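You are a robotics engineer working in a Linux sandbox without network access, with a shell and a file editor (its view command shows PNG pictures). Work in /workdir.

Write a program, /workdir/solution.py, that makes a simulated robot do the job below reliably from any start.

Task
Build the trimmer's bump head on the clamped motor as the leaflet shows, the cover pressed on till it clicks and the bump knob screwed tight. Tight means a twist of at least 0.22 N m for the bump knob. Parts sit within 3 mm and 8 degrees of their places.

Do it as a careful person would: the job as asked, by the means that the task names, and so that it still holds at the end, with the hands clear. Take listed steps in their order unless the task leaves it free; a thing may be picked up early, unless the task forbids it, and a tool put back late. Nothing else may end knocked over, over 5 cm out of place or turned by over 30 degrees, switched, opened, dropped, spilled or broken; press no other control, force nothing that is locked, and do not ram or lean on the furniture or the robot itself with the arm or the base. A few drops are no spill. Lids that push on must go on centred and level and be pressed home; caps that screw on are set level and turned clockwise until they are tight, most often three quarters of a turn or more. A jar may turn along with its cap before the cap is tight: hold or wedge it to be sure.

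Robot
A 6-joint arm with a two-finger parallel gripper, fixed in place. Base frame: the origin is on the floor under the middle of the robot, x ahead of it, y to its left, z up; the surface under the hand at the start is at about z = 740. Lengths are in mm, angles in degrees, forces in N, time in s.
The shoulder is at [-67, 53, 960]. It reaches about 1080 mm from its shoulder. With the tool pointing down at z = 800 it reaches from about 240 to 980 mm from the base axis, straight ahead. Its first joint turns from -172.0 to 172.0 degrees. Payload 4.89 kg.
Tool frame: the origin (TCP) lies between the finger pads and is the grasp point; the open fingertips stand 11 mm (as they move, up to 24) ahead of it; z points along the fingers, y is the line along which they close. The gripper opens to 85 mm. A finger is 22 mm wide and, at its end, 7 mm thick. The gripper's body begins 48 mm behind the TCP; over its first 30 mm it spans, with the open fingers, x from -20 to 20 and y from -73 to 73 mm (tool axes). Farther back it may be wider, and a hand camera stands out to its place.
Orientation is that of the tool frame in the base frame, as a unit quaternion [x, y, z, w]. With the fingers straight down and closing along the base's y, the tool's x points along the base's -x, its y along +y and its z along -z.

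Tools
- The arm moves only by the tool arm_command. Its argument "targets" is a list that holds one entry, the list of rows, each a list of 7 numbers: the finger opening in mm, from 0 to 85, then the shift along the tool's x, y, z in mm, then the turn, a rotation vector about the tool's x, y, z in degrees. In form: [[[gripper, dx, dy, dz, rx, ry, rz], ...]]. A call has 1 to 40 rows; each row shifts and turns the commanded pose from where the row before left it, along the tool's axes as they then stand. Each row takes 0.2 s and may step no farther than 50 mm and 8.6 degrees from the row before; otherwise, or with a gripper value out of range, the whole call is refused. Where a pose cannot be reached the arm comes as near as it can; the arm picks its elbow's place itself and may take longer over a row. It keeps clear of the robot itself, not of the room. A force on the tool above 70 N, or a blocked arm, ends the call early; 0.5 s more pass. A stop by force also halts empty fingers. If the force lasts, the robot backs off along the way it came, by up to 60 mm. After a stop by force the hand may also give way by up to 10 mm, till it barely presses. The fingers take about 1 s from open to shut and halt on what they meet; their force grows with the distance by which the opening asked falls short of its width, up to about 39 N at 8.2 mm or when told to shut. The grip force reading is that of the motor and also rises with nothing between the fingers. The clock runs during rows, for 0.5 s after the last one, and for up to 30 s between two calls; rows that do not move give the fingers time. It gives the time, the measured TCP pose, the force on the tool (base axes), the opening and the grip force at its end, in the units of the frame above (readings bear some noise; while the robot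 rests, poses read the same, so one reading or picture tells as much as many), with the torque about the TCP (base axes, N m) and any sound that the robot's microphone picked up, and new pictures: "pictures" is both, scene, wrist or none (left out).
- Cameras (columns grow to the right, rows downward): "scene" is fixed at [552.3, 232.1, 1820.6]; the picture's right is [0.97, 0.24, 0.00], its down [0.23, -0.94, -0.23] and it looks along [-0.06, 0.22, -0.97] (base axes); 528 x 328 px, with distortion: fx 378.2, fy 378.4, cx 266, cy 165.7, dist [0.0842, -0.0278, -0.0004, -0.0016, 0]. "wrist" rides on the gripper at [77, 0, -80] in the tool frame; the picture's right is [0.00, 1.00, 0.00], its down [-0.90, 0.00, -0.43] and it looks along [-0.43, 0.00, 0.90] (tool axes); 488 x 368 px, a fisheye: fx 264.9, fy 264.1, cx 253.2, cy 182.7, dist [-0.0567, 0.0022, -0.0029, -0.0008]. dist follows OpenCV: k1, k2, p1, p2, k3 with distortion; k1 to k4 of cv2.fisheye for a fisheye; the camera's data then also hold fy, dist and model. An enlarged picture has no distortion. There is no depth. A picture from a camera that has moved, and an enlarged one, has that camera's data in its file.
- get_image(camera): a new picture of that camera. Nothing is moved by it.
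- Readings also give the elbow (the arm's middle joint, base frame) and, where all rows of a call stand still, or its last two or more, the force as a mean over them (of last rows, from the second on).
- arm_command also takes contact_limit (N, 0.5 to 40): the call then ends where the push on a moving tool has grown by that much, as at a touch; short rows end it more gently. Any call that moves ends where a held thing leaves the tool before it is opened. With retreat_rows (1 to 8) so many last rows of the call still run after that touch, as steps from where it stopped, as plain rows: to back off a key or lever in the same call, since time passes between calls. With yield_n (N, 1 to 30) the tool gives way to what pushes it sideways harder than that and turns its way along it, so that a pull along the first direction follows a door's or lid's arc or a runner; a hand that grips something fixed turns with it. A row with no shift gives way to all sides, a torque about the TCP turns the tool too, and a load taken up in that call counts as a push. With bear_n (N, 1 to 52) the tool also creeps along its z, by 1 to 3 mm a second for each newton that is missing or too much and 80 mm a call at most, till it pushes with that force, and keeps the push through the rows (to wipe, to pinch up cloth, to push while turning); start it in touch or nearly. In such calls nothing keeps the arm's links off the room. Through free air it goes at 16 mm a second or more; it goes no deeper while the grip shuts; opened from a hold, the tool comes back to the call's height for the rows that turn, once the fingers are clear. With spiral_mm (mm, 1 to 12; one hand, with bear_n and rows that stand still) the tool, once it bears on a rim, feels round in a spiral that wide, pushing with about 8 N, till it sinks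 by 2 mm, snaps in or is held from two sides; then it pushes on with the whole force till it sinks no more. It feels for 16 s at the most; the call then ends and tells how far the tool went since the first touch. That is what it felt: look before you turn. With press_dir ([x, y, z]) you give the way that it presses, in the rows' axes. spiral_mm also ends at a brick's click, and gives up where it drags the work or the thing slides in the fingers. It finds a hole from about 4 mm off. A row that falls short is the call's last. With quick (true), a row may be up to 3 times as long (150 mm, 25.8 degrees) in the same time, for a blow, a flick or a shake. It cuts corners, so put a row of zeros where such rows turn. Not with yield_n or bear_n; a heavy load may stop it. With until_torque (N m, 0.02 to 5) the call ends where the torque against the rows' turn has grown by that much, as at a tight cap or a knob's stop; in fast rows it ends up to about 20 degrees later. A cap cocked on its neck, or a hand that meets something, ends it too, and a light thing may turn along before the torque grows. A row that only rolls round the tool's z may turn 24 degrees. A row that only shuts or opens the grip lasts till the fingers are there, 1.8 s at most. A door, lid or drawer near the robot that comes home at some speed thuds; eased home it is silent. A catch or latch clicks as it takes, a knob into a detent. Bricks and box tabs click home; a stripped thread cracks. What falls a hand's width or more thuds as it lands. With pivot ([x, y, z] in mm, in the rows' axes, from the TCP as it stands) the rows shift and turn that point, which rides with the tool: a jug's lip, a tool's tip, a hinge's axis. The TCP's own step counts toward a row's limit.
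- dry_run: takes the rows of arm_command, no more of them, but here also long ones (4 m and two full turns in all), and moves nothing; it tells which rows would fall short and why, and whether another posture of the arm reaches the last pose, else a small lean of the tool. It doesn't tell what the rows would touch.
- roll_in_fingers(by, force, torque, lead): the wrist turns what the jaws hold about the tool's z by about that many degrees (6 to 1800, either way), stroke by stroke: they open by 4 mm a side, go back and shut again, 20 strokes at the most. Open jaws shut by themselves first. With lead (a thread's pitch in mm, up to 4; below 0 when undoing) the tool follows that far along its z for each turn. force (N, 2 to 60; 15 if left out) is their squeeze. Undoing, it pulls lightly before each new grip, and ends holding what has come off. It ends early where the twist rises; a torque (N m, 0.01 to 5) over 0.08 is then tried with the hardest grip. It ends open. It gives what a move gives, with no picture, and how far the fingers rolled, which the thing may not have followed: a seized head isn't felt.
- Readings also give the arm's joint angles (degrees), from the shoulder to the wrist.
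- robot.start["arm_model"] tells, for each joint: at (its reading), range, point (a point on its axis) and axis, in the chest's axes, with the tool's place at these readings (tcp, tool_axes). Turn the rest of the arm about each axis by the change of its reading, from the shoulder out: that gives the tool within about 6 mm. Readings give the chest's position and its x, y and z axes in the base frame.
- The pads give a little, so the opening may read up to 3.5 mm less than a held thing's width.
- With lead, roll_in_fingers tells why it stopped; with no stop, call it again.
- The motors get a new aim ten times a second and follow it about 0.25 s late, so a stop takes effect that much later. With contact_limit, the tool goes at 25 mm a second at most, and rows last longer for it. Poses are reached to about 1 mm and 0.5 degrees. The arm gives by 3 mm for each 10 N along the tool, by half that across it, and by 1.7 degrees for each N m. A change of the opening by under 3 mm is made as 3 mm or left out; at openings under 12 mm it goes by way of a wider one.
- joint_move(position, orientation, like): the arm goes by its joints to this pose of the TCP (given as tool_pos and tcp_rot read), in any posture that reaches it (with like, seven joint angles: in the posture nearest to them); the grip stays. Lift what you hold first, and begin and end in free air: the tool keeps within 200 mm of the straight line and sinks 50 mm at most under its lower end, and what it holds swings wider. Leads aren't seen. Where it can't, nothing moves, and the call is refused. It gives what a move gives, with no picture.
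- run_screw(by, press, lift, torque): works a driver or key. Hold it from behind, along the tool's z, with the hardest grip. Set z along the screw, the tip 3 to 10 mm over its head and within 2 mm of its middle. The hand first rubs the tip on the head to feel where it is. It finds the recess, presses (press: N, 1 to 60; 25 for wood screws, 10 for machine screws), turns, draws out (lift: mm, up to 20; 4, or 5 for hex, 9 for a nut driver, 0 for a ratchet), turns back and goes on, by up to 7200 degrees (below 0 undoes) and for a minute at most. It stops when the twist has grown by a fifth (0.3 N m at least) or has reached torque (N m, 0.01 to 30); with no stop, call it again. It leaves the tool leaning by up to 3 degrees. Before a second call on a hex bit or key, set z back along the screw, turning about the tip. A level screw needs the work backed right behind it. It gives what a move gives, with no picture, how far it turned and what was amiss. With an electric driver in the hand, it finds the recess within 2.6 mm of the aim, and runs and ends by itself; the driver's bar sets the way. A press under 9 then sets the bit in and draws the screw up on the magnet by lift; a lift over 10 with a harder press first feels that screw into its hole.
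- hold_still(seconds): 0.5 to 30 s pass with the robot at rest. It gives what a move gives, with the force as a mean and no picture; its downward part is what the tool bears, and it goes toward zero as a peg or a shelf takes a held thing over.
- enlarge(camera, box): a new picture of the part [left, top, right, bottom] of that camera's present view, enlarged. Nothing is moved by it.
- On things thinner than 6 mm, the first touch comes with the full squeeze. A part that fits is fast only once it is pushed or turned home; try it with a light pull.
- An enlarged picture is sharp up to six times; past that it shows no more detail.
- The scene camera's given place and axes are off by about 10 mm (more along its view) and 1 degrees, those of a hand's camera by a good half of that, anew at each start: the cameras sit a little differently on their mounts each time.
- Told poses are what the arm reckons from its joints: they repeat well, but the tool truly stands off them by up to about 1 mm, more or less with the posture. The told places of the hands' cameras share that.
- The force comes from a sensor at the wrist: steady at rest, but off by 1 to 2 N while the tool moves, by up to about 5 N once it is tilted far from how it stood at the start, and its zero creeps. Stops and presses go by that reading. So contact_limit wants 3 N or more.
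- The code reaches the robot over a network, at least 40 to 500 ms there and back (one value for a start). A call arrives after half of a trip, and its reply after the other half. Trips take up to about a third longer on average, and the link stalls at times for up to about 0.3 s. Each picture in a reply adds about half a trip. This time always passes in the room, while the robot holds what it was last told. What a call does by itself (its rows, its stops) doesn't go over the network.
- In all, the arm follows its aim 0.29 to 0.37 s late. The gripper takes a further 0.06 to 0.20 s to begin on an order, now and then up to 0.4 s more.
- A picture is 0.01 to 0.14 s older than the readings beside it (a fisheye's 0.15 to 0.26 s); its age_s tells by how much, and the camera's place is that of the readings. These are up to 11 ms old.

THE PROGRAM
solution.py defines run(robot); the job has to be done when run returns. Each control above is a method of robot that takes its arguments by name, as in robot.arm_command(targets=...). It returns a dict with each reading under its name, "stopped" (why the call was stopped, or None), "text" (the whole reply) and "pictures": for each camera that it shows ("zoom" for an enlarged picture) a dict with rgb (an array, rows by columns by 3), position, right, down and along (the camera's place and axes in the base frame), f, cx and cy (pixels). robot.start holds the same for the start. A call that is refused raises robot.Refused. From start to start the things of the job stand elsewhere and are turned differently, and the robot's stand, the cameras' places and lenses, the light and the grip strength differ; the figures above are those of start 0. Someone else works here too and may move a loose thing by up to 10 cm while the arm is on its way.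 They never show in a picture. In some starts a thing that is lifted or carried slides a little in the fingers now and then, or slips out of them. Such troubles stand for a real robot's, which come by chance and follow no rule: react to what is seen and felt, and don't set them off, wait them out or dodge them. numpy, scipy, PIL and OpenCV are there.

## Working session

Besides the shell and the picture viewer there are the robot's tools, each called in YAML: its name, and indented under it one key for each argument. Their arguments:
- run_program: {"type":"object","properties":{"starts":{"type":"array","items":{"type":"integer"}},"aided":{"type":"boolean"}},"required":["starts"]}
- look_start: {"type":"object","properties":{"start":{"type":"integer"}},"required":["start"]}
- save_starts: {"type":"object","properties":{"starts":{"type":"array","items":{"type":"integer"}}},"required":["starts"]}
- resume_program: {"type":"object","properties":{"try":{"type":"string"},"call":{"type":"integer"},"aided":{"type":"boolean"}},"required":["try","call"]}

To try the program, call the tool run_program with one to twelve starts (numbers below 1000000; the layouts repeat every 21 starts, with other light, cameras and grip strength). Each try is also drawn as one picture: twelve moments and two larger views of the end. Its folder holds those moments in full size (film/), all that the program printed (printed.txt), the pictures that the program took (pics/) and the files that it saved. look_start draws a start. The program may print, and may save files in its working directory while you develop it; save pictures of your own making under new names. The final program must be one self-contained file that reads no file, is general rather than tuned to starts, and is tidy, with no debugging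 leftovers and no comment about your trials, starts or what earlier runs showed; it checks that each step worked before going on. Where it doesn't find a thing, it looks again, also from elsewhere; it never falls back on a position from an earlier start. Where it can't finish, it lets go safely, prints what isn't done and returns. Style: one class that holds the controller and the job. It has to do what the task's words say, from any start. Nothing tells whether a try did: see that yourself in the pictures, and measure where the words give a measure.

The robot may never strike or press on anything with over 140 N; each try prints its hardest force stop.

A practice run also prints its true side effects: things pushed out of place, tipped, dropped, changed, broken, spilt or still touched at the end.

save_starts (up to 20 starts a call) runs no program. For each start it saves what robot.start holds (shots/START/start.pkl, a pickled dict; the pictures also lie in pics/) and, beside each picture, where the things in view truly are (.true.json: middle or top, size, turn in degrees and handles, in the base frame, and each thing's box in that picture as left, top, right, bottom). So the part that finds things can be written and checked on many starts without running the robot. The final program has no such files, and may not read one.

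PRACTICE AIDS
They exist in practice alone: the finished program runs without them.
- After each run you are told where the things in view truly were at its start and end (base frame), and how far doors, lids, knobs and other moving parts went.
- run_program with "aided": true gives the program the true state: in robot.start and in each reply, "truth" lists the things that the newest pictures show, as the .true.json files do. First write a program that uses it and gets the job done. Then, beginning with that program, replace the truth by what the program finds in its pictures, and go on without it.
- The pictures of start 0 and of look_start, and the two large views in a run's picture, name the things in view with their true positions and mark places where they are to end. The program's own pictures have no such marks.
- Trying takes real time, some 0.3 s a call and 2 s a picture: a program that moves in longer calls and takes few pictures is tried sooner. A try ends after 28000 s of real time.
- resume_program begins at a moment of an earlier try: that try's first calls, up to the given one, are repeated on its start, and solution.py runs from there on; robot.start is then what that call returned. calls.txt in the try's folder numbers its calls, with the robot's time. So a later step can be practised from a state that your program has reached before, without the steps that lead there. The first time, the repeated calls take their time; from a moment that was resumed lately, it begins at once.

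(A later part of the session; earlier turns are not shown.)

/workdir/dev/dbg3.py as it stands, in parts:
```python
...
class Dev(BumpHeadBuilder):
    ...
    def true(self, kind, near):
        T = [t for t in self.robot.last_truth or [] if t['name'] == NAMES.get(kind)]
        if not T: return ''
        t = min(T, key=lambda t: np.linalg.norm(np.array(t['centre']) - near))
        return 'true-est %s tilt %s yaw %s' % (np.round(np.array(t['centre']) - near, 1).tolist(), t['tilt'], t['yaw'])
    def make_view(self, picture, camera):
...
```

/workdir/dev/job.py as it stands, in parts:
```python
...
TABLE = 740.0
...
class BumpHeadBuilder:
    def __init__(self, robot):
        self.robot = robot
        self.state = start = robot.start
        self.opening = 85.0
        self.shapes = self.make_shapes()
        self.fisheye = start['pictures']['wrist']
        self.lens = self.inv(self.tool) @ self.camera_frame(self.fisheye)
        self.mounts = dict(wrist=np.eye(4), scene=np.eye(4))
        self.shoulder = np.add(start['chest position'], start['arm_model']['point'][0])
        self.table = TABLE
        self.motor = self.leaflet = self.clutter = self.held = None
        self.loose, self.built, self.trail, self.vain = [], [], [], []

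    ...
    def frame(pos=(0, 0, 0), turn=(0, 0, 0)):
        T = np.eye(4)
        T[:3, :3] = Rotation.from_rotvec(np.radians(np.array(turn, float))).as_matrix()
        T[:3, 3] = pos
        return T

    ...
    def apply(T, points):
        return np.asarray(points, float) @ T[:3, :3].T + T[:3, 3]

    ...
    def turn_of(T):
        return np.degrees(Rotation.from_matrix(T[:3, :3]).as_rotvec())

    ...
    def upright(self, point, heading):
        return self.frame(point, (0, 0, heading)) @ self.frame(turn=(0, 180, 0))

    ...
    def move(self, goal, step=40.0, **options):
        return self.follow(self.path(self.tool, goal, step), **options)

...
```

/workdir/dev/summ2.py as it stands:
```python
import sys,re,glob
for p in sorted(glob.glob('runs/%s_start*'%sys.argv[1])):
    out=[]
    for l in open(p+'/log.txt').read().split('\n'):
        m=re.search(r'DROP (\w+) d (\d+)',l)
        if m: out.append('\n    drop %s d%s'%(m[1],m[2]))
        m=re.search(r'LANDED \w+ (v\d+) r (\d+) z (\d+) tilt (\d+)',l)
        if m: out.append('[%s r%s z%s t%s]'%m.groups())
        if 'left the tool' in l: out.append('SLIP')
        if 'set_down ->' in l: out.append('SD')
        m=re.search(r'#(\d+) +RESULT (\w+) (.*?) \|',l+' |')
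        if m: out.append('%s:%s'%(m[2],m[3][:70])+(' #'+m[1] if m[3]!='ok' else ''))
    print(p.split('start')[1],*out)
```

run_program:
  starts: [116,117,118,119,120,121,122,123,124,125,126,127]
  aided: true

```text
start 116: the program ran to its end; ended at 649 s after 482 calls; force stops 0; side effects: none; picture: runs/032_start116/film.png
truly, at the start (base frame, mm): spool housing middle [505.0, 638.0, 758.0], turned 172.0 degrees; line eyelet middle [755.0, 608.0, 748.0], turned -150.0 degrees; line eyelet middle [595.0, 415.0, 748.0], turned -41.0 degrees; coil spring middle [837.0, 237.0, 751.0], turned 122.0 degrees; thrust collar middle [591.0, 507.0, 744.0], turned 125.0 degrees; wound spool middle [818.0, 359.0, 763.0], turned -120.0 degrees; housing cover middle [413.0, 822.0, 749.0], turned -19.0 degrees; bump knob middle [766.0, 481.0, 753.0], turned 36.0 degrees
truly, at the end (base frame, mm): spool housing middle [654.0, 584.0, 808.0], turned 135.0 degrees; line eyelet middle [685.0, 552.0, 810.0], turned -45.0 degrees; line eyelet middle [590.0, 880.0, 746.0], turned -15.0 degrees; coil spring middle [837.0, 237.0, 751.0], turned 122.0 degrees; thrust collar middle [591.0, 507.0, 744.0], turned 125.0 degrees; wound spool middle [818.0, 359.0, 763.0], turned -120.0 degrees; housing cover middle [413.0, 822.0, 749.0], turned -19.0 degrees; bump knob middle [766.0, 481.0, 753.0], turned 36.0 degrees
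Trouble with the eyelet: let go.
Trouble with the eyelet: let go.
Trouble with the eyelet: there is no way to take hold of it.
built 2 calls 483

start 117: the program ran to its end; ended at 811 s after 543 calls; force stops 0; side effects: none; picture: runs/032_start117/film.png
truly, at the start (base frame, mm): spool housing middle [375.0, 431.0, 758.0], turned -20.0 degrees; line eyelet middle [295.0, 743.0, 748.0], turned 32.0 degrees; line eyelet middle [319.0, 786.0, 748.0], turned 54.0 degrees; coil spring middle [374.0, 784.0, 751.0], turned -62.0 degrees; thrust collar middle [626.0, 618.0, 744.0], turned -152.0 degrees; wound spool middle [751.0, 500.0, 763.0], turned 178.0 degrees; housing cover middle [102.0, 853.0, 749.0], turned -46.0 degrees; bump knob middle [629.0, 683.0, 753.0], turned 51.0 degrees; trimmer harness box middle [-150.0, 750.0, 770.0], turned 4.0 degrees
truly, at the end (base frame, mm): spool housing middle [400.0, 625.0, 808.0], turned 2.0 degrees; line eyelet middle [445.0, 627.0, 810.0], turned 3.0 degrees; line eyelet middle [414.0, 594.0, 800.0], turned -164.0 degrees; coil spring middle [374.0, 784.0, 751.0], turned -62.0 degrees; thrust collar middle [626.0, 618.0, 744.0], turned -152.0 degrees; wound spool middle [751.0, 500.0, 763.0], turned 178.0 degrees; housing cover middle [102.0, 853.0, 749.0], turned -46.0 degrees; bump knob middle [629.0, 683.0, 753.0], turned 51.0 degrees; trimmer harness box middle [-150.0, 750.0, 770.0], turned 4.0 degrees
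Trouble with the eyelet: let go.
built 2 calls 544

start 118: the program ran to its end; ended at 554 s after 313 calls; force stops 0; side effects: none; picture: runs/032_start118/film.png
truly, at the start (base frame, mm): spool housing middle [470.0, 675.0, 758.0], turned -52.0 degrees; line eyelet middle [615.0, 612.0, 748.0], turned 33.0 degrees; line eyelet middle [705.0, 388.0, 748.0], turned -170.0 degrees; coil spring middle [577.0, 646.0, 751.0], turned 150.0 degrees; thrust collar middle [455.0, 471.0, 744.0], turned -43.0 degrees; wound spool middle [805.0, 224.0, 763.0], turned -28.0 degrees; housing cover middle [298.0, 571.0, 749.0], turned -3.0 degrees; bump knob middle [792.0, 411.0, 753.0], turned -89.0 degrees
truly, at the end (base frame, mm): spool housing middle [584.0, 513.0, 808.0], turned -44.0 degrees; line eyelet middle [552.0, 544.0, 810.0], turned 136.0 degrees; coil spring middle [577.0, 646.0, 751.0], turned 150.0 degrees; thrust collar middle [455.0, 471.0, 744.0], turned -43.0 degrees; wound spool middle [583.0, 513.0, 817.0], turned 7.0 degrees; housing cover middle [584.0, 513.0, 830.0], turned -29.0 degrees; bump knob middle [792.0, 411.0, 753.0], turned -89.0 degrees; leaflet middle [775.0, 785.0, 873.0], turned -55.0 degrees
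Trouble with the eyelet: let go.
Trouble with the eyelet: let go.
Trouble with the cover: let go.
Trouble with the cover: let go.
built 5 calls 313

start 119: the program ran to its end; ended at 623 s after 384 calls; force stops 0; side effects: none; picture: runs/032_start119/film.png
truly, at the start (base frame, mm): spool housing middle [502.0, 323.0, 758.0], turned 130.0 degrees; line eyelet middle [743.0, 316.0, 748.0], turned 100.0 degrees; line eyelet middle [650.0, 207.0, 748.0], turned -165.0 degrees; coil spring middle [873.0, 287.0, 751.0], turned -20.0 degrees; thrust collar middle [987.0, 297.0, 744.0], turned -156.0 degrees; wound spool middle [791.0, 179.0, 763.0], turned -40.0 degrees; housing cover middle [520.0, 522.0, 749.0], turned -107.0 degrees; bump knob middle [932.0, 126.0, 753.0], turned -16.0 degrees
truly, at the end (base frame, mm): spool housing middle [654.0, 371.0, 808.0], turned 134.0 degrees; line eyelet middle [577.0, 242.0, 748.0], turned 120.0 degrees; coil spring middle [873.0, 287.0, 751.0], turned -20.0 degrees; thrust collar middle [987.0, 297.0, 744.0], turned -156.0 degrees; wound spool middle [791.0, 179.0, 763.0], turned -40.0 degrees; housing cover middle [520.0, 522.0, 749.0], turned -107.0 degrees; bump knob middle [932.0, 126.0, 753.0], turned -16.0 degrees; leaflet middle [812.0, 618.0, 873.0], turned -54.0 degrees
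Trouble with the eyelet: let go.
built 1 calls 385

start 120: the program ran to its end; ended at 560 s after 416 calls; force stops 0; side effects: none; picture: runs/032_start120/film.png
truly, at the start (base frame, mm): spool housing middle [598.0, 722.0, 758.0], turned -49.0 degrees; line eyelet middle [709.0, 655.0, 748.0], turned -142.0 degrees; line eyelet middle [459.0, 490.0, 748.0], turned 123.0 degrees; coil spring middle [517.0, 556.0, 751.0], turned -57.0 degrees; thrust collar middle [667.0, 326.0, 744.0], turned -96.0 degrees; wound spool middle [833.0, 369.0, 763.0], turned -58.0 degrees; housing cover middle [381.0, 668.0, 749.0], turned -143.0 degrees; bump knob middle [804.0, 247.0, 753.0], turned 68.0 degrees
truly, at the end (base frame, mm): spool housing middle [654.0, 513.0, 808.0], turned -45.0 degrees; line eyelet middle [686.0, 482.0, 810.0], turned -45.0 degrees; line eyelet middle [641.0, 493.0, 803.0], turned 117.0 degrees; coil spring middle [517.0, 556.0, 751.0], turned -57.0 degrees; thrust collar middle [667.0, 326.0, 744.0], turned -96.0 degrees; wound spool middle [833.0, 369.0, 763.0], turned -58.0 degrees; housing cover middle [381.0, 668.0, 749.0], turned -143.0 degrees; bump knob middle [804.0, 247.0, 753.0], turned 68.0 degrees; leaflet middle [863.0, 769.0, 873.0], turned -48.0 degrees
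Trouble with the eyelet: let go.
built 2 calls 417

start 121: the program ran to its end; ended at 957 s after 440 calls; force stops 0; side effects: none; picture: runs/032_start121/film.png
truly, at the start (base frame, mm): spool housing middle [443.0, 485.0, 758.0], turned 147.0 degrees; line eyelet middle [409.0, 669.0, 748.0], turned 40.0 degrees; line eyelet middle [607.0, 387.0, 748.0], turned 66.0 degrees; coil spring middle [616.0, 326.0, 751.0], turned -29.0 degrees; thrust collar middle [913.0, 303.0, 744.0], turned 165.0 degrees; wound spool middle [824.0, 472.0, 763.0], turned 72.0 degrees; housing cover middle [490.0, 769.0, 749.0], turned -150.0 degrees; bump knob middle [849.0, 337.0, 753.0], turned 79.0 degrees
truly, at the end (base frame, mm): spool housing middle [690.0, 478.0, 808.0], turned 135.0 degrees; coil spring middle [616.0, 326.0, 751.0], turned -29.0 degrees; thrust collar middle [913.0, 303.0, 744.0], turned 165.0 degrees; wound spool middle [689.0, 477.0, 817.0], turned 78.0 degrees; housing cover middle [690.0, 478.0, 830.0], turned 95.0 degrees; bump knob middle [849.0, 337.0, 753.0], turned 79.0 degrees; leaflet middle [907.0, 736.0, 873.0], turned -63.0 degrees
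Trouble with the eyelet: let go.
Trouble with the eyelet: let go.
Trouble with the cover: let go.
Trouble with the cover: let go.
built 5 calls 440

start 122: the program ran to its end; ended at 610 s after 348 calls; force stops 0; side effects: none; picture: runs/032_start122/film.png
truly, at the start (base frame, mm): spool housing middle [477.0, 403.0, 758.0], turned 142.0 degrees; line eyelet middle [738.0, 480.0, 748.0], turned -120.0 degrees; line eyelet middle [523.0, 669.0, 748.0], turned -122.0 degrees; coil spring middle [569.0, 703.0, 751.0], turned -53.0 degrees; thrust collar middle [380.0, 548.0, 744.0], turned -4.0 degrees; wound spool middle [674.0, 408.0, 763.0], turned -174.0 degrees; housing cover middle [337.0, 794.0, 749.0], turned -153.0 degrees; bump knob middle [817.0, 363.0, 753.0], turned 130.0 degrees
truly, at the end (base frame, mm): spool housing middle [549.0, 548.0, 808.0], turned 134.0 degrees; coil spring middle [569.0, 703.0, 751.0], turned -53.0 degrees; thrust collar middle [380.0, 548.0, 744.0], turned -4.0 degrees; wound spool middle [548.0, 548.0, 817.0], turned -160.0 degrees; housing cover middle [549.0, 548.0, 830.0], turned 107.0 degrees; bump knob middle [817.0, 363.0, 753.0], turned 130.0 degrees; leaflet middle [839.0, 694.0, 873.0], turned -38.0 degrees
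Trouble with the eyelet: let go.
Trouble with the eyelet: let go.
Trouble with the cover: let go.
Trouble with the cover: let go.
built 5 calls 348

start 123: the program ran to its end; ended at 592 s after 370 calls; force stops 0; side effects: none; picture: runs/032_start123/film.png
truly, at the start (base frame, mm): spool housing middle [477.0, 407.0, 758.0], turned 112.0 degrees; line eyelet middle [616.0, 556.0, 748.0], turned -79.0 degrees; line eyelet middle [555.0, 500.0, 748.0], turned -17.0 degrees; coil spring middle [567.0, 342.0, 751.0], turned -92.0 degrees; thrust collar middle [622.0, 642.0, 744.0], turned -65.0 degrees; wound spool middle [832.0, 360.0, 763.0], turned 29.0 degrees; housing cover middle [479.0, 699.0, 749.0], turned 87.0 degrees; bump knob middle [785.0, 484.0, 753.0], turned 136.0 degrees
truly, at the end (base frame, mm): spool housing middle [655.0, 442.0, 808.0], turned 135.0 degrees; line eyelet middle [616.0, 556.0, 748.0], turned -79.0 degrees; line eyelet middle [673.0, 466.0, 800.0], turned 78.0 degrees; coil spring middle [567.0, 342.0, 751.0], turned -92.0 degrees; thrust collar middle [622.0, 642.0, 744.0], turned -65.0 degrees; wound spool middle [832.0, 360.0, 763.0], turned 29.0 degrees; housing cover middle [479.0, 699.0, 749.0], turned 87.0 degrees; bump knob middle [785.0, 484.0, 753.0], turned 136.0 degrees
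Trouble with the eyelet: let go.
Trouble with the eyelet: the arm did not get where it was sent.
built 1 calls 371

start 124: the program ran to its end; ended at 758 s after 481 calls; force stops 5, the hardest at 503 N; side effects: pressed on trimmer table with the arm or base; pressed on trimmer motor with the arm or base; picture: runs/032_start124/film.png
truly, at the start (base frame, mm): spool housing middle [362.0, 546.0, 758.0], turned -56.0 degrees; line eyelet middle [752.0, 580.0, 748.0], turned 126.0 degrees; line eyelet middle [517.0, 566.0, 748.0], turned -115.0 degrees; coil spring middle [775.0, 232.0, 751.0], turned 83.0 degrees; thrust collar middle [458.0, 515.0, 744.0], turned -143.0 degrees; wound spool middle [881.0, 405.0, 763.0], turned 81.0 degrees; housing cover middle [537.0, 785.0, 749.0], turned 63.0 degrees; bump knob middle [650.0, 349.0, 753.0], turned -113.0 degrees
truly, at the end (base frame, mm): spool housing middle [618.0, 478.0, 808.0], turned -47.0 degrees; line eyelet middle [628.0, 447.0, 803.0], turned 107.0 degrees; line eyelet middle [650.0, 445.0, 810.0], turned 133.0 degrees; coil spring middle [775.0, 232.0, 751.0], turned 83.0 degrees; thrust collar middle [458.0, 515.0, 744.0], turned -143.0 degrees; wound spool middle [612.0, 310.0, 763.0], turned 42.0 degrees; housing cover middle [679.0, 652.0, 749.0], turned 170.0 degrees; bump knob middle [653.0, 353.0, 753.0], turned -115.0 degrees; trimmer guard box middle [1089.0, 170.0, 777.0], turned -48.0 degrees; leaflet middle [921.0, 632.0, 873.0], turned -42.0 degrees
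Trouble with the eyelet: let go.
Trouble with the eyelet: let go.
Trouble with the cover: let go.
Trouble with the cover: let go.
Trouble with the cover: the arm did not get where it was sent.
Trouble with the cover: the arm did not get where it was sent.
Trouble with the cover: the arm did not get where it was sent.
Trouble with the cover: the arm did not get where it was sent.
Trouble with the cover: the arm did not get where it was sent.
Trouble with the cover: the arm did not get where it was sent.
Trouble with the cover: the arm did not get where it was sent.
Trouble with the cover: the arm did not get where it was sent.
Trouble with the cover: the arm did not get where it was sent.
Trouble with the cover: the arm did not get where it was sent.
Trouble with the cover: the arm did not get where it was sent.
Trouble with the cover: the arm did not get where it was sent.
Trouble with the cover: the arm did not get where it was sent.
built 4 calls 481

start 125: the program ran to its end; ended at 494 s after 344 calls; force stops 0; side effects: trimmer eyelet is still touched; picture: runs/032_start125/film.png
truly, at the start (base frame, mm): spool housing middle [414.0, 473.0, 758.0], turned 48.0 degrees; line eyelet middle [583.0, 375.0, 748.0], turned -118.0 degrees; line eyelet middle [713.0, 538.0, 748.0], turned -54.0 degrees; coil spring middle [920.0, 328.0, 751.0], turned 18.0 degrees; thrust collar middle [793.0, 345.0, 744.0], turned -96.0 degrees; wound spool middle [844.0, 90.0, 763.0], turned -88.0 degrees; housing cover middle [590.0, 596.0, 749.0], turned -53.0 degrees; bump knob middle [877.0, 209.0, 753.0], turned 102.0 degrees
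truly, at the end (base frame, mm): spool housing middle [690.0, 407.0, 808.0], turned -45.0 degrees; line eyelet middle [583.0, 375.0, 748.0], turned -118.0 degrees; line eyelet middle [772.0, 238.0, 771.0], turned 125.0 degrees; coil spring middle [920.0, 328.0, 751.0], turned 18.0 degrees; thrust collar middle [793.0, 345.0, 744.0], turned -96.0 degrees; wound spool middle [844.0, 90.0, 763.0], turned -88.0 degrees; housing cover middle [590.0, 596.0, 749.0], turned -53.0 degrees; bump knob middle [877.0, 209.0, 753.0], turned 102.0 degrees; leaflet middle [949.0, 607.0, 873.0], turned -64.0 degrees; trimmer guard box middle [1160.0, 99.0, 777.0], turned -48.0 degrees
Trouble with the eyelet: let go.
solution.py:553: RuntimeWarning: Degrees of freedom <= 0 for slice
  shares = 1 / np.exp(-cdist(pixels, pixels, 'sqeuclidean') / (0.03 * pixels.var(axis=0).sum())).sum(axis=1)
  arrmean = um.true_divide(arrmean, div, out=arrmean,
  ret = um.true_divide(
built 1 calls 344

start 126: the program ran to its end; ended at 512 s after 380 calls; force stops 0; side effects: none; picture: runs/032_start126/film.png
truly, at the start (base frame, mm): spool housing middle [518.0, 340.0, 758.0], turned 101.0 degrees; line eyelet middle [601.0, 570.0, 748.0], turned -22.0 degrees; line eyelet middle [600.0, 731.0, 748.0], turned -60.0 degrees; coil spring middle [512.0, 564.0, 751.0], turned -55.0 degrees; thrust collar middle [557.0, 581.0, 744.0], turned 113.0 degrees; wound spool middle [889.0, 241.0, 763.0], turned 128.0 degrees; housing cover middle [468.0, 658.0, 749.0], turned -74.0 degrees; bump knob middle [718.0, 309.0, 753.0], turned 120.0 degrees
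truly, at the end (base frame, mm): spool housing middle [654.0, 441.0, 808.0], turned 135.0 degrees; line eyelet middle [645.0, 474.0, 800.0], turned 110.0 degrees; line eyelet middle [600.0, 731.0, 748.0], turned -60.0 degrees; coil spring middle [512.0, 564.0, 751.0], turned -55.0 degrees; thrust collar middle [557.0, 581.0, 744.0], turned 113.0 degrees; wound spool middle [889.0, 241.0, 763.0], turned 128.0 degrees; housing cover middle [468.0, 658.0, 749.0], turned -74.0 degrees; bump knob middle [718.0, 309.0, 753.0], turned 120.0 degrees
Trouble with the eyelet: let go.
built 1 calls 381

start 127: the program ran to its end; ended at 721 s after 455 calls; force stops 0; side effects: none; picture: runs/032_start127/film.png
truly, at the start (base frame, mm): spool housing middle [466.0, 641.0, 758.0], turned -51.0 degrees; line eyelet middle [722.0, 692.0, 748.0], turned 74.0 degrees; line eyelet middle [664.0, 392.0, 748.0], turned -75.0 degrees; coil spring middle [493.0, 472.0, 751.0], turned 148.0 degrees; thrust collar middle [619.0, 409.0, 744.0], turned 145.0 degrees; wound spool middle [884.0, 299.0, 763.0], turned -168.0 degrees; housing cover middle [310.0, 710.0, 749.0], turned 60.0 degrees; bump knob middle [848.0, 455.0, 753.0], turned -41.0 degrees
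truly, at the end (base frame, mm): spool housing middle [618.0, 548.0, 808.0], turned -44.0 degrees; line eyelet middle [650.0, 517.0, 810.0], turned 136.0 degrees; line eyelet middle [601.0, 560.0, 803.0], turned 130.0 degrees; coil spring middle [493.0, 472.0, 751.0], turned 148.0 degrees; thrust collar middle [619.0, 409.0, 744.0], turned 145.0 degrees; wound spool middle [884.0, 299.0, 763.0], turned -168.0 degrees; housing cover middle [310.0, 710.0, 749.0], turned 60.0 degrees; bump knob middle [848.0, 455.0, 753.0], turned -41.0 degrees; trimmer harness box middle [318.0, 1025.0, 770.0], turned -41.0 degrees
Trouble with the eyelet: let go.
solution.py:553: RuntimeWarning: Degrees of freedom <= 0 for slice
  shares = 1 / np.exp(-cdist(pixels, pixels, 'sqeuclidean') / (0.03 * pixels.var(axis=0).sum())).sum(axis=1)
  arrmean = um.true_divide(arrmean, div, out=arrmean,
  ret = um.true_divide(
Trouble with the eyelet: let go.
built 2 calls 455
```

```bash
cd /workdir; python3 dev/summ2.py 032; grep -n "DROP cover" runs/032_start124/log.txt; sed -n '/DROP cover/,$p' runs/032_start124/log.txt | sed 's/  */ /g; s/true-est/e/' | cut -c1-210 | head -60
```

```text
116 housing:ok SD 
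    drop eyelet d25 [v30 r201 z7 t90] [v30 r178 z9 t0] SD eyelet:ok 
    drop eyelet d10 [v43 r44 z71 t0] [v43 r304 z7 t90] eyelet:FAILED TimeoutError('call limit') #483
117 housing:ok 
    drop eyelet d22 [v28 r157 z8 t0] [v28 r33 z60 t90] eyelet:ok eyelet:FAILED TimeoutError('call limit') #544
118 housing:ok 
    drop eyelet d21 [v28 r104 z8 t0] [v28 r93 z8 t0] eyelet:ok 
    drop eyelet d20 [v38 r92 z8 t0] [v38 r46 z70 t0] SD eyelet:ok spool:ok 
    drop cover d64 [v55 r69 z51 t62] 
    drop cover d74 [v60 r77 z50 t58] cover:ok
119 housing:ok 
    drop eyelet d24 [v28 r106 z8 t0] [v28 r72 z13 t0] SD eyelet:FAILED TimeoutError('call limit') #385
120 housing:ok 
    drop eyelet d30 [v28 r152 z9 t0] [v28 r25 z64 t0] SD eyelet:ok eyelet:FAILED TimeoutError('call limit') #417
121 housing:ok 
    drop eyelet d53 [v28 r340 z9 t0] [v28 r79 z9 t90] SD eyelet:ok 
    drop eyelet d41 [v104 r113 z9 t0] [v104 r44 z71 t0] eyelet:ok spool:ok 
    drop cover d60 [v119 r91 z48 t49] 
    drop cover d53 [v124 r65 z54 t69] cover:ok
122 housing:ok 
    drop eyelet d9 [v32 r182 z8 t90] [v32 r124 z8 t0] SD SD eyelet:ok 
    drop eyelet d66 [v48 r45 z70 t180] [v48 r109 z8 t0] eyelet:ok spool:ok 
    drop cover d73 [v63 r113 z12 t3] 
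    drop cover d69 [v68 r63 z52 t70] cover:ok
123 housing:ok 
    drop eyelet d55 [v28 r119 z8 t0] [v28 r30 z60 t90] eyelet:FAILED TimeoutError('call limit') #371
124 housing:ok 
    drop eyelet d40 [v28 r168 z8 t0] [v28 r33 z62 t90] SD eyelet:ok 
    drop eyelet d33 [v57 r49 z11 t90] [v57 r44 z70 t180] SD eyelet:ok spool:ok 
    drop cover d46 [v134 r72 z51 t62] 
    drop cover d40 [v141 r115 z9 t180] SD cover:FAILED RuntimeError('the cover could not be fitted') #481
125 housing:ok 
    drop eyelet d50 [v32 r110 z9 t0] [v32 r245 z9 t90] SD SD SD SD SD SD SD SD SD SD SD SD SD eyelet:FAILED RuntimeError('the eyelet could not be fitted') #344
126 housing:ok 
    drop eyelet d45 [v28 r33 z61 t90] [v28 r294 z9 t0] eyelet:FAILED TimeoutError('call limit') #381
127 housing:ok 
    drop eyelet d18 [v28 r23 z60 t90] [v28 r162 z8 t0] SD SD eyelet:ok 
    drop eyelet d11 [v61 r44 z70 t0] [v61 r22 z63 t111] eyelet:FAILED RuntimeError('the eyelet was not found') #455
84: 563.0 #357      DROP cover d 46 | z 897.9 gap 74.1
93: 624.5 #385      DROP cover d 40 | z 891.9 gap 74.9
 563.0 #357 DROP cover d 46 | z 897.9 gap 74.1
 566.2 #360 LANDED cover v134 r 72 z 51 tilt 62 [-70. 20.] | z 987.9 gap 85.0
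 570.5 #364 scan cover -> None | z 939.7 gap 85.0
 581.4 #367 note examine cover v138 m 1.41 tilt 61 [585.0, 539.0, 791.0] e [-0.6, 0.6, 0.4] tilt 62 yaw 39.0 | z 939.7 gap 85.0
 581.4 #367 scan cover -> None | z 939.7 gap 85.0
 581.4 #367 grip cover twist 35 lean 47 room 15.7 proper True | z 939.7 gap 85.0
 596.2 #371 sight cover v139 m 1.67 moved [-0.3, 0.0, -0.3] tilt 62 e [-0.3, 0.6, 0.6] tilt 62 yaw 39.0 | z 883.9 gap 62.0
 596.2 #371 grip cover twist 33 lean 48 room 15.5 proper True | z 883.9 gap 62.0
 598.1 #373 sight cover v140 m 1.73 moved [-0.1, -0.0, 0.5] tilt 63 e [-0.2, 0.6, 0.1] tilt 62 yaw 39.0 | z 884.3 gap 62.4
 624.5 #385 DROP cover d 40 | z 891.9 gap 74.9
 627.7 #388 LANDED cover v141 r 115 z 9 tilt 180 [-113. 17.] | z 987.8 gap 85.0
 632.0 #392 note take_stock cover v142 m 1.23 tilt 0 [551.0, 566.0, 749.0] e [-0.1, 3.1, -0.2] tilt 180 yaw 54.0 | z 940.4 gap 85.0
 632.0 #393 note examine cover v143 m 1.59 tilt 179 [551.0, 568.0, 749.0] e [-0.1, 0.7, -0.0] tilt 180 yaw 54.0 | z 940.4 gap 85.0
 632.0 #393 scan cover -> None | z 940.4 gap 85.0
 632.0 #393 grip cover twist 8 lean -39 room 16.4 proper False | z 940.4 gap 85.0
 646.7 #397 sight cover v144 m 1.07 moved [-2.2, -2.7, -0.2] tilt 180 e [2.1, 3.4, -0.4] tilt 180 yaw 54.0 | z 832.9 gap 48.4
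 646.7 #397 grip cover twist 6 lean -40 room 16.1 proper False | z 832.9 gap 48.4
 654.0 #400 sight cover v145 m 1.11 moved [2.7, 2.7, 0.1] tilt 180 e [-0.7, 0.7, -0.3] tilt 180 yaw 54.0 | z 792.7 gap 48.4
 654.0 #400 grip cover twist 6 lean -40 room 15.7 proper False | z 792.7 gap 48.4
 655.6 #402 sight cover v146 m 1.01 moved [-0.1, -3.2, 0.2] tilt 180 e [-0.5, 3.9, -0.4] tilt 180 yaw 54.0 | z 791.9 gap 48.4
 655.6 #402 grip cover twist 6 lean -40 room 15.4 proper False | z 791.9 gap 48.4
 657.2 #404 sight cover v147 m 1.07 moved [-0.7, 3.9, 0.1] tilt 179 e [0.2, 0.0, -0.5] tilt 180 yaw 54.0 | z 793.0 gap 48.4
 657.2 #404 grip cover twist 6 lean -40 room 14.9 proper False | z 793.0 gap 48.4
 658.9 #406 sight cover v148 m 0.97 moved [0.6, -2.1, 0.0] tilt 179 e [-0.4, 2.1, -0.4] tilt 180 yaw 54.0 | z 793.3 gap 48.4
 #415 ['stopped in row 23: touch'] [475.4, 618.8, 791.3] F [-0.4, -0.7, -1.2] gap 32.4
 #418 ["out of reach, approached as far as the arm can: row 3 (row 3: the arm would meet the robot's body"] [464.7, 621.8, 795.7] F [1.0, -1.0, -1.8] gap 44.1
 #419 ["out of reach, approached as far as the arm can: row 1 (row 1: the arm would meet the robot's body"] [464.5, 621.9, 799.3] F [0.8, -0.3, -1.6] gap 44.1
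 685.8 #419 set_down -> None | z 799.3 gap 44.1
 #420 ['the forearm leant on something, up to 248 N', 'hardest press of base, trunk or arm so far: 89 N', 'stops so far: 1, the hardest at 360 N', 'stopped in row 1: the force on the tool passed its limit at 36
 #421 ["out of reach, approached as far as the arm can: row 2 (row 2: the arm would meet the robot's body", 'the forearm leant on something, up to 363 N', 'hardest press of base, trunk or arm so far: 338 N', 's
 #422 ['the forearm leant on something, up to 293 N', 'heard: thud, thud', 'hardest press of base, trunk or arm so far: 338 N', 'stops so far: 3, the hardest at 503 N', 'stopped in row 1: the force on the tool 
 #423 ['out of reach, approached as far as the arm can: row 1 (row 1: joint 3, 5 at its end (1 is at the shoulder)', 'the forearm leant on something, up to 309 N', 'hardest press of base, trunk or arm so far: 3
 #424 ['the forearm leant on something, up to 147 N', 'hardest press of base, trunk or arm so far: 338 N', 'stops so far: 5, the hardest at 503 N', 'stopped in row 1: the force on the tool passed its limit at 2
 #425 ['the forearm leant on something, up to 160 N', 'hardest press of base, trunk or arm so far: 338 N', 'stops so far: 6, the hardest at 503 N', "stopped in row 1: the arm was blocked (arm near the robot's b
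 #426 ['the forearm leant on something, up to 606 N', 'hardest press of base, trunk or arm so far: 405 N', 'stops so far: 7, the hardest at 503 N', 'stopped in row 1: the force on the tool passed its limit at 1
 #427 ["out of reach, approached as far as the arm can: row 5 (row 5: the arm would meet the robot's body", 'the forearm leant on something, up to 54 N', 'hardest press of base, trunk or arm so far: 405 N', 'st
 #428 ["out of reach, approached as far as the arm can: row 1 (row 1: the arm would meet the robot's body", 'hardest press of base, trunk or arm so far: 405 N', 'stops so far: 8, the hardest at 503 N'] [855.4, 
 #429 ["out of reach, approached as far as the arm can: row 1 (row 1: the arm would meet the robot's body", 'hardest press of base, trunk or arm so far: 405 N', 'stops so far: 8, the hardest at 503 N'] [854.8, 
 #430 ["out of reach, approached as far as the arm can: row 1 (row 1: the arm would meet the robot's body", 'hardest press of base, trunk or arm so far: 405 N', 'stops so far: 8, the hardest at 503 N'] [854.8, 
 #431 ["out of reach, approached as far as the arm can: row 1 (row 1: the arm would meet the robot's body", 'hardest press of base, trunk or arm so far: 405 N', 'stops so far: 8, the hardest at 503 N'] [855.4, 
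 #432 ["out of reach, approached as far as the arm can: row 1 (row 1: the arm would meet the robot's body", 'hardest press of base, trunk or arm so far: 405 N', 'stops so far: 8, the hardest at 503 N'] [855.2, 
 #433 ["out of reach, approached as far as the arm can: row 1 (row 1: the arm would meet the robot's body", 'hardest press of base, trunk or arm so far: 405 N', 'stops so far: 8, the hardest at 503 N'] [854.7, 
 #434 ["out of reach, approached as far as the arm can: row 1 (row 1: the arm would meet the robot's body", 'hardest press of base, trunk or arm so far: 405 N', 'stops so far: 8, the hardest at 503 N'] [855.3, 
 #435 ["out of reach, approached as far as the arm can: row 1 (row 1: the arm would meet the robot's body", 'hardest press of base, trunk or arm so far: 405 N', 'stops so far: 8, the hardest at 503 N'] [855.0, 
 #436 ["out of reach, approached as far as the arm can: row 1 (row 1: the arm would meet the robot's body", 'hardest press of base, trunk or arm so far: 405 N', 'stops so far: 8, the hardest at 503 N'] [854.6, 
 #437 ["out of reach, approached as far as the arm can: row 1 (row 1: the arm would meet the robot's body", 'hardest press of base, trunk or arm so far: 405 N', 'stops so far: 8, the hardest at 503 N'] [854.9, 
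 #438 ["out of reach, approached as far as the arm can: row 1 (row 1: the arm would meet the robot's body", 'hardest press of base, trunk or arm so far: 405 N', 'stops so far: 8, the hardest at 503 N'] [855.4, 
 #439 ["out of reach, approached as far as the arm can: row 1 (row 1: the arm would meet the robot's body", 'hardest press of base, trunk or arm so far: 405 N', 'stops so far: 8, the hardest at 503 N'] [854.6, 
 #440 ["out of reach, approached as far as the arm can: row 1 (row 1: the arm would meet the robot's body", 'hardest press of base, trunk or arm so far: 405 N', 'stops so far: 8, the hardest at 503 N'] [855.1, 
 #441 ["out of reach, approached as far as the arm can: row 1 (row 1: the arm would meet the robot's body", 'hardest press of base, trunk or arm so far: 405 N', 'stops so far: 8, the hardest at 503 N'] [855.5, 
 #442 ["out of reach, approached as far as the arm can: row 1 (row 1: the arm would meet the robot's body", 'hardest press of base, trunk or arm so far: 405 N', 'stops so far: 8, the hardest at 503 N'] [854.6, 
 #443 ["out of reach, approached as far as the arm can: row 1 (row 1: the arm would meet the robot's body", 'hardest press of base, trunk or arm so far: 405 N', 'stops so far: 8, the hardest at 503 N'] [854.9, 
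 #444 ["out of reach, approached as far as the arm can: row 1 (row 1: the arm would meet the robot's body", 'hardest press of base, trunk or arm so far: 405 N', 'stops so far: 8, the hardest at 503 N'] [855.5, 
 #445 ["out of reach, approached as far as the arm can: row 1 (row 1: the arm would meet the robot's body", 'hardest press of base, trunk or arm so far: 405 N', 'stops so far: 8, the hardest at 503 N'] [854.6, 
 #446 ["out of reach, approached as far as the arm can: row 1 (row 1: the arm would meet the robot's body", 'hardest press of base, trunk or arm so far: 405 N', 'stops so far: 8, the hardest at 503 N'] [855.0, 
 #447 ["out of reach, approached as far as the arm can: row 1 (row 1: the arm would meet the robot's body", 'hardest press of base, trunk or arm so far: 405 N', 'stops so far: 8, the hardest at 503 N'] [855.4, 
 #448 ["out of reach, approached as far as the arm can: row 1 (row 1: the arm would meet the robot's body", 'hardest press of base, trunk or arm so far: 405 N', 'stops so far: 8, the hardest at 503 N'] [854.8, 
 #449 ["out of reach, approached as far as the arm can: row 1 (row 1: the arm would meet the robot's body", 'hardest press of base, trunk or arm so far: 405 N', 'stops so far: 8, the hardest at 503 N'] [854.8, 
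 #450 ["out of reach, approached as far as the arm can: row 1 (row 1: the arm would meet the robot's body", 'hardest press of base, trunk or arm so far: 405 N', 'stops so far: 8, the hardest at 503 N'] [855.7, 
 #451 ["out of reach, approached as far as the arm can: row 1 (row 1: the arm would meet the robot's body", 'hardest press of base, trunk or arm so far: 405 N', 'stops so far: 8, the hardest at 503 N'] [854.7, 
```

View /workdir/runs/032_start124/film.png

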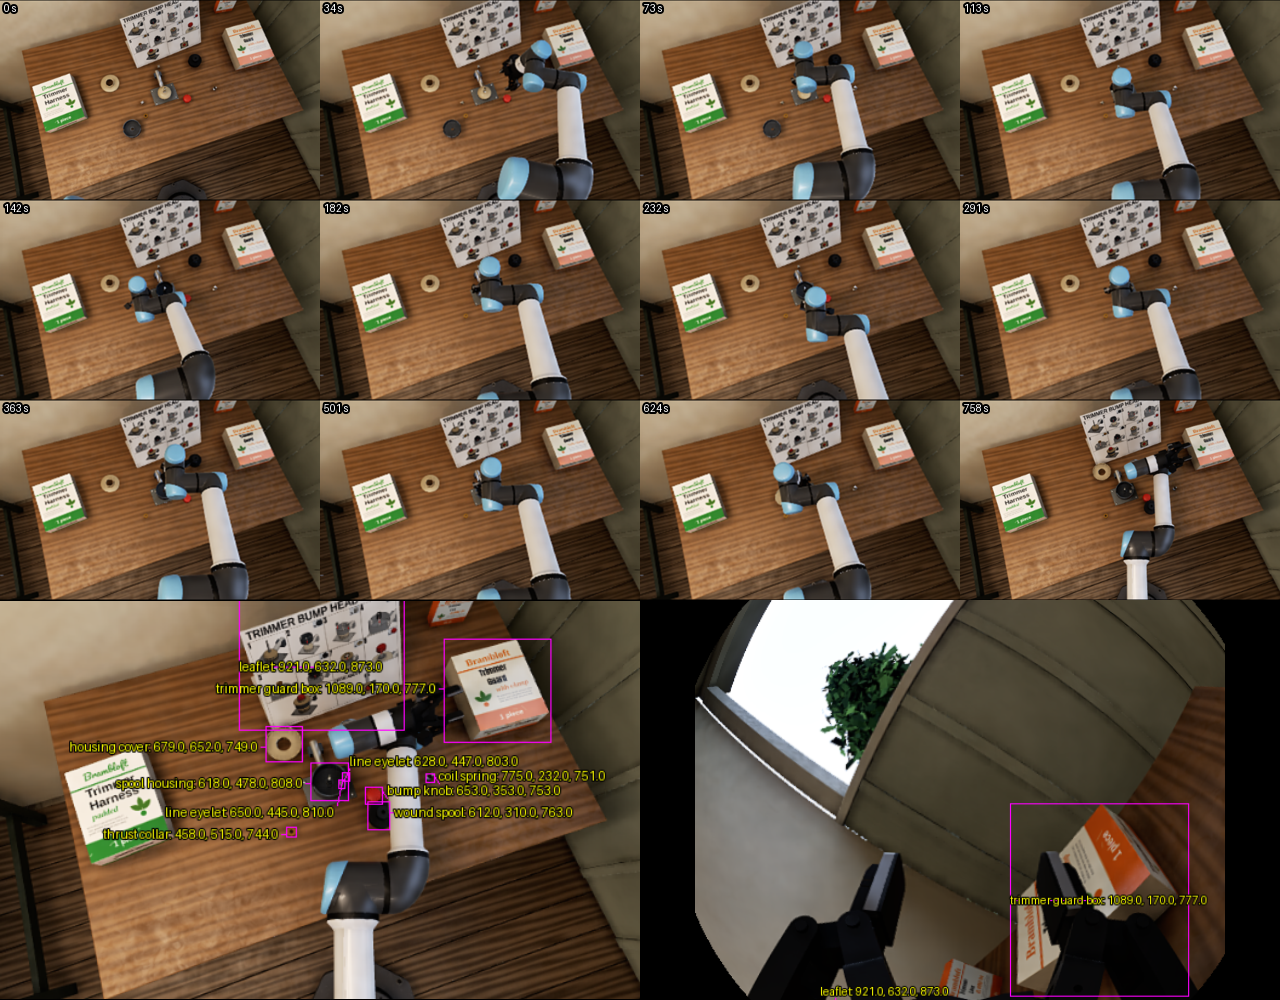

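```bash
cd /workdir; cat > dev/probe_lean.py <<'E'

def run(robot):
    b = BumpHeadBuilder(robot)
    print(robot.start['arm_model']); print({k: v for k, v in robot.start.items() if 'joint' in k})
    for R in (520, 700, 820):
        p = b.shoulder + b.apply(b.frame(turn=(0, 0, 50)), (R, 0, 0)); p[2] = TABLE + 300
        b.move(b.upright(p, 50))
        print('R', R, {k: v for k, v in b.state.items() if 'joint' in k})
        p[2] = TABLE + 60
        for sign in (1, -1):
            out = []
            for twist in range(-135, 136, 15):
                start = b.upright(p, 50 + twist)
                goal = start @ b.frame(turn=(0, sign * 85, 0))
                mid = b.upright(p, 50 + twist / 2)
                path = [b.tool, mid, start] + [start @ b.frame(turn=(0, sign * a, 0)) for a in range(5, 86, 5)]
                steps = [b.inv(x) @ y for x, y in zip(path, path[1:])]
                r = robot.dry_run(targets=[[[85.0] + [float(v) for v in (*s[:3, 3], *b.turn_of(s))] for s in steps]])
                side = np.array([-np.sin(np.radians(50)), np.cos(np.radians(50)), 0])
                print(R, sign, twist, 'side %.2f' % (goal[:3, 2] @ side), r['text'][:230].replace('\n', ' '))
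E
cat dev/job.py dev/probe_lean.py > solution.py; for s in 125 119 116; do echo "== $s"; grep -v "> None" runs/032_start$s/log.txt | tac | sed '/DROP eyelet/q' | tac | sed 's/ *| z.*//; s/  */ /g; s/true-est/e/; s/moved/mv/; s/\.0\([],]\)/\1/g' | grep -v "note take_stock" | cut -d' ' -f3- | cut -c1-140 | head -26; done
```

```text
== 125
#101 DROP eyelet d 50
#104 LANDED eyelet v32 r 110 z 9 tilt 0 [-52. -97.]
#104 LANDED eyelet v32 r 245 z 9 tilt 90 [187. 160.]
#108 note examine eyelet v34 m 1.48 tilt 88 [932, 389, 748] e [1.2, -0.6, 0.1] tilt 90 yaw 43.0
#108 grip eyelet twist 20 lean -40 room 2.7 proper False
#112 sight eyelet v35 m 1.49 mv [0, -1.1, 0.2] tilt 89 e [1.2, 0.4, -0.1] tilt 90 yaw 43.0
#112 grip eyelet twist 16 lean -40 room 4.2 proper False
#115 sight eyelet v36 m 1.33 mv [0.1, 0.6, -0.1] tilt 89 e [1.1, -0.2, 0] tilt 90 yaw 43.0
['stopped in row 18: touch'] [773.3, 238, 775.5] F [0.4, -0.2, 0.9] gap 17.2
#126 grip eyelet twist -3 lean 0 room 48.0 proper False
#129 sight eyelet v37 m 1.17 mv [11.2, 3.6, 0] tilt 93 e [-2.5, -0.8, -3.8] tilt 90 yaw -165.0
#129 grip eyelet twist -4 lean -1 room 40.7 proper False
#131 sight eyelet v38 m 0.89 mv [0.2, 0.8, 0] tilt 89 e [-2.7, -1.6, -4.2] tilt 90 yaw -165.0
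['stopped in row 20: touch'] [772.7, 237.9, 770] F [0.2, -0.1, 1.6] gap 16.8
#141 grip eyelet twist -4 lean -0 room 47.9 proper False
#144 sight eyelet v39 m 1.14 mv [-0.9, 0.9, 0.1] tilt 93 e [-2.4, -1.1, -3.9] tilt 90 yaw 78.0
#144 grip eyelet twist -3 lean 2 room 47.5 proper False
#146 sight eyelet v40 m 0.86 mv [-1.8, -1, 0] tilt 89 e [-0.6, -0.1, -4.1] tilt 90 yaw 78.0
['stopped in row 20: touch'] [773.9, 236.8, 769.4] F [0.3, 0, 1.6] gap 16.8
#159 grip eyelet twist -4 lean -0 room 48.6 proper False
#162 sight eyelet v41 m 1.11 mv [2.2, 0.4, -0] tilt 87 e [-2.5, -0.6, -3.8] tilt 90 yaw -171.0
#162 grip eyelet twist -3 lean 1 room 45.5 proper False
#164 sight eyelet v42 m 0.77 mv [-1.5, -0.5, 0] tilt 85 e [-1, -0.2, -4.2] tilt 90 yaw -171.0
['stopped in row 20: touch'] [773.3, 236.9, 770.3] F [0.3, 0.2, 0.9] gap 17.2
#177 grip eyelet twist -4 lean -0 room 48.1 proper False
#180 sight eyelet v43 m 1.14 mv [2.6, -0.3, 0] tilt 93 e [-1.9, 0, -3.8] tilt 90 yaw 103.0
== 119
#101 DROP eyelet d 24
#104 LANDED eyelet v28 r 106 z 8 tilt 0 [103. 24.]
#104 LANDED eyelet v28 r 72 z 13 tilt 0 [ 63. -35.]
#137 note examine eyelet v56 m 1.80 tilt 1 [674, 303, 750] e [-1.5, -0.5, 2.6] tilt 0 yaw 157.0
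#137 grip eyelet twist 41 lean -21 room 3.8 proper True
#141 sight eyelet v57 m 1.81 mv [-0.5, 3, 0.3] tilt 2 e [-1, -3.4, 2.4] tilt 0 yaw 157.0
#141 grip eyelet twist 40 lean -28 room 4.4 proper True
#143 sight eyelet v58 m 1.74 mv [1.2, 2, 0.2] tilt 1 e [-2.2, -5.4, 2.2] tilt 0 yaw 157.0
#156 measure_held eyelet v59 m 1.58 mv [-0.3, 1.8, 0.2] tilt 1 e [-3.6, -4.6, 2.6] tilt 1 yaw 133.0
['stopped in row 24: touch'] [681.2, 336.3, 839.6] F [-1.3, 0.1, -0.6] gap 12.0
['stopped in row 17: touch'] [682.1, 334.9, 846.2] F [-1.2, -0.2, -1] gap 12.0
['stopped in row 17: touch'] [680.9, 334.2, 846.8] F [-0.8, -0.8, 0.1] gap 12.0
['stopped in row 16: touch'] [681.5, 333.5, 846.9] F [-1, -0.5, -0.1] gap 12.0
['stopped in row 17: touch'] [682.3, 335.3, 846.5] F [-0.9, -0.5, -0.7] gap 12.0
['stopped in row 21: touch'] [681.7, 336.3, 840] F [-1.5, 0.8, -0.5] gap 12.0
['stopped in row 22: touch'] [681.6, 336.9, 839.6] F [-1.4, 0.3, -0.2] gap 12.0
['stopped in row 22: touch'] [681, 336.1, 839.6] F [-1.1, 0.2, -0.5] gap 12.0
['stopped in row 18: touch'] [680.6, 333.4, 846.9] F [-1, -0.5, -0.3] gap 12.0
['stopped in row 16: touch'] [681.4, 332.6, 847.1] F [-1.2, -0.4, -0.1] gap 12.0
['stopped in row 17: touch'] [683.3, 334.5, 847] F [-0.9, -0.5, -0.2] gap 12.0
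['stopped in row 18: touch'] [682.8, 335.5, 846.2] F [-1.8, 0.5, -1.5] gap 12.0
['stopped in row 22: touch'] [682.3, 337, 839.6] F [-1.4, -0.2, -0.8] gap 12.0
['stopped in row 22: touch'] [681.7, 337.1, 839.6] F [-1.4, 0.3, -0.3] gap 12.0
['stopped in row 22: touch'] [681.1, 336.2, 839.4] F [-1.4, -0.3, -0.4] gap 12.0
['stopped in row 22: touch'] [679.5, 336.1, 839.8] F [-1.3, 0.9, -0.8] gap 12.0
#259 lowered eyelet False [2.1 0.4 6.3 | -0.2 0.0 0.1]
== 116
#199 DROP eyelet d 10
#202 LANDED eyelet v43 r 44 z 71 tilt 0 [44. 0.]
#202 LANDED eyelet v43 r 304 z 7 tilt 90 [-255. 165.]
#294 grip eyelet twist 16 lean -34 room 3.0 proper False
#299 sight eyelet v110 m 0.72 mv [0.3, 0.2, 0] tilt 0 e [1.7, 5.9, -1.7] tilt 90 yaw -15.0
#299 sight -> False
#299 pick -> False
#483 RESULT eyelet FAILED TimeoutError('call limit')
```

run_program:
  starts: [124]
  aided: true

```text
start 124: the program ran to its end; ended at 18 s after 117 calls; force stops 0; side effects: none; picture: runs/033_start124/film.png
truly, at the start (base frame, mm): spool housing middle [362.0, 546.0, 758.0], turned -56.0 degrees; line eyelet middle [752.0, 580.0, 748.0], turned 126.0 degrees; line eyelet middle [517.0, 566.0, 748.0], turned -115.0 degrees; coil spring middle [775.0, 232.0, 751.0], turned 83.0 degrees; thrust collar middle [458.0, 515.0, 744.0], turned -143.0 degrees; wound spool middle [881.0, 405.0, 763.0], turned 81.0 degrees; housing cover middle [537.0, 785.0, 749.0], turned 63.0 degrees; bump knob middle [650.0, 349.0, 753.0], turned -113.0 degrees
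truly, at the end (base frame, mm): spool housing middle [362.0, 546.0, 758.0], turned -56.0 degrees; line eyelet middle [752.0, 580.0, 748.0], turned 126.0 degrees; line eyelet middle [517.0, 566.0, 748.0], turned -115.0 degrees; coil spring middle [775.0, 232.0, 751.0], turned 83.0 degrees; thrust collar middle [458.0, 515.0, 744.0], turned -143.0 degrees; wound spool middle [881.0, 405.0, 763.0], turned 81.0 degrees; housing cover middle [537.0, 785.0, 749.0], turned 63.0 degrees; bump knob middle [650.0, 349.0, 753.0], turned -113.0 degrees; leaflet middle [913.0, 628.0, 873.0], turned -40.0 degrees
o clear posture reaches the last pose from here)
820 1 90 side -1.00 every row is in reach
820 1 105 side -0.96 would fall short: row 15, 16, 17, 18, 19 (row 15: the arm would meet the robot's body; short by 0.0 mm and 8.0 degrees; no clear posture reaches the last pose from here; it does with the tool turned by [1.0, -1.0, 15.0] degrees ab
820 1 120 side -0.86 every row is in reach
820 1 135 side -0.70 every row is in reach
820 -1 -135 side -0.70 would fall short: row 10, 11, 12, 13, 14, 15, 16, 17, 18, 19 (row 10: joint 3 at its end (1 is at the shoulder); short by 2.0 mm and 7.0 degrees; no clear posture reaches the last pose from here)
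820 -1 -120 side -0.86 would fall short: row 12, 13, 14, 15, 16, 17, 18, 19 (row 12: joint 3 at its end (1 is at the shoulder); short by 2.0 mm and 5.0 degrees; no clear posture reaches the last pose from here)
820 -1 -105 side -0.96 would fall short: row 17, 18, 19 (row 17: joint 3 at its end (1 is at the shoulder); short by 2.0 mm and 6.0 degrees; no clear posture reaches the last pose from here)
820 -1 -90 side -1.00 every row is in reach
820 -1 -75 side -0.96 would fall short: row 15, 16, 17, 18, 19 (row 15: the arm would meet the robot's body; short by 0.0 mm and 8.0 degrees; no clear posture reaches the last pose from here; it does with the tool turned by [1.0, -1.0, 15.0] degrees ab
820 -1 -60 side -0.86 every row is in reach
820 -1 -45 side -0.70 every row is in reach
820 -1 -30 side -0.50 every row is in reach
820 -1 -15 side -0.26 every row is in reach
820 -1 0 side 0.00 every row is in reach
820 -1 15 side 0.26 every row is in reach
820 -1 30 side 0.50 every row is in reach
820 -1 45 side 0.70 every row is in reach
820 -1 60 side 0.86 every row is in reach
820 -1 75 side 0.96 every row is in reach
820 -1 90 side 1.00 every row is in reach
820 -1 105 side 0.96 would fall short: row 15, 16, 17, 18, 19 (row 15: joint 3 at its end (1 is at the shoulder); short by 1.0 mm and 5.0 degrees; no clear posture reaches the last pose from here; it does with the tool turned by [2.0, -1.0, -30.0] deg
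820 -1 120 side 0.86 would fall short: row 11, 12, 13, 14, 15, 16, 17, 18, 19 (row 11: joint 3 at its end (1 is at the shoulder); short by 1.0 mm and 4.0 degrees; no clear posture reaches the last pose from here)
820 -1 135 side 0.70 would fall short: row 9, 10, 11, 12, 13, 14, 15, 16, 17, 18, 19 (row 9: joint 3 at its end (1 is at the shoulder); short by 1.0 mm and 4.0 degrees; no clear posture reaches the last pose from here)
```

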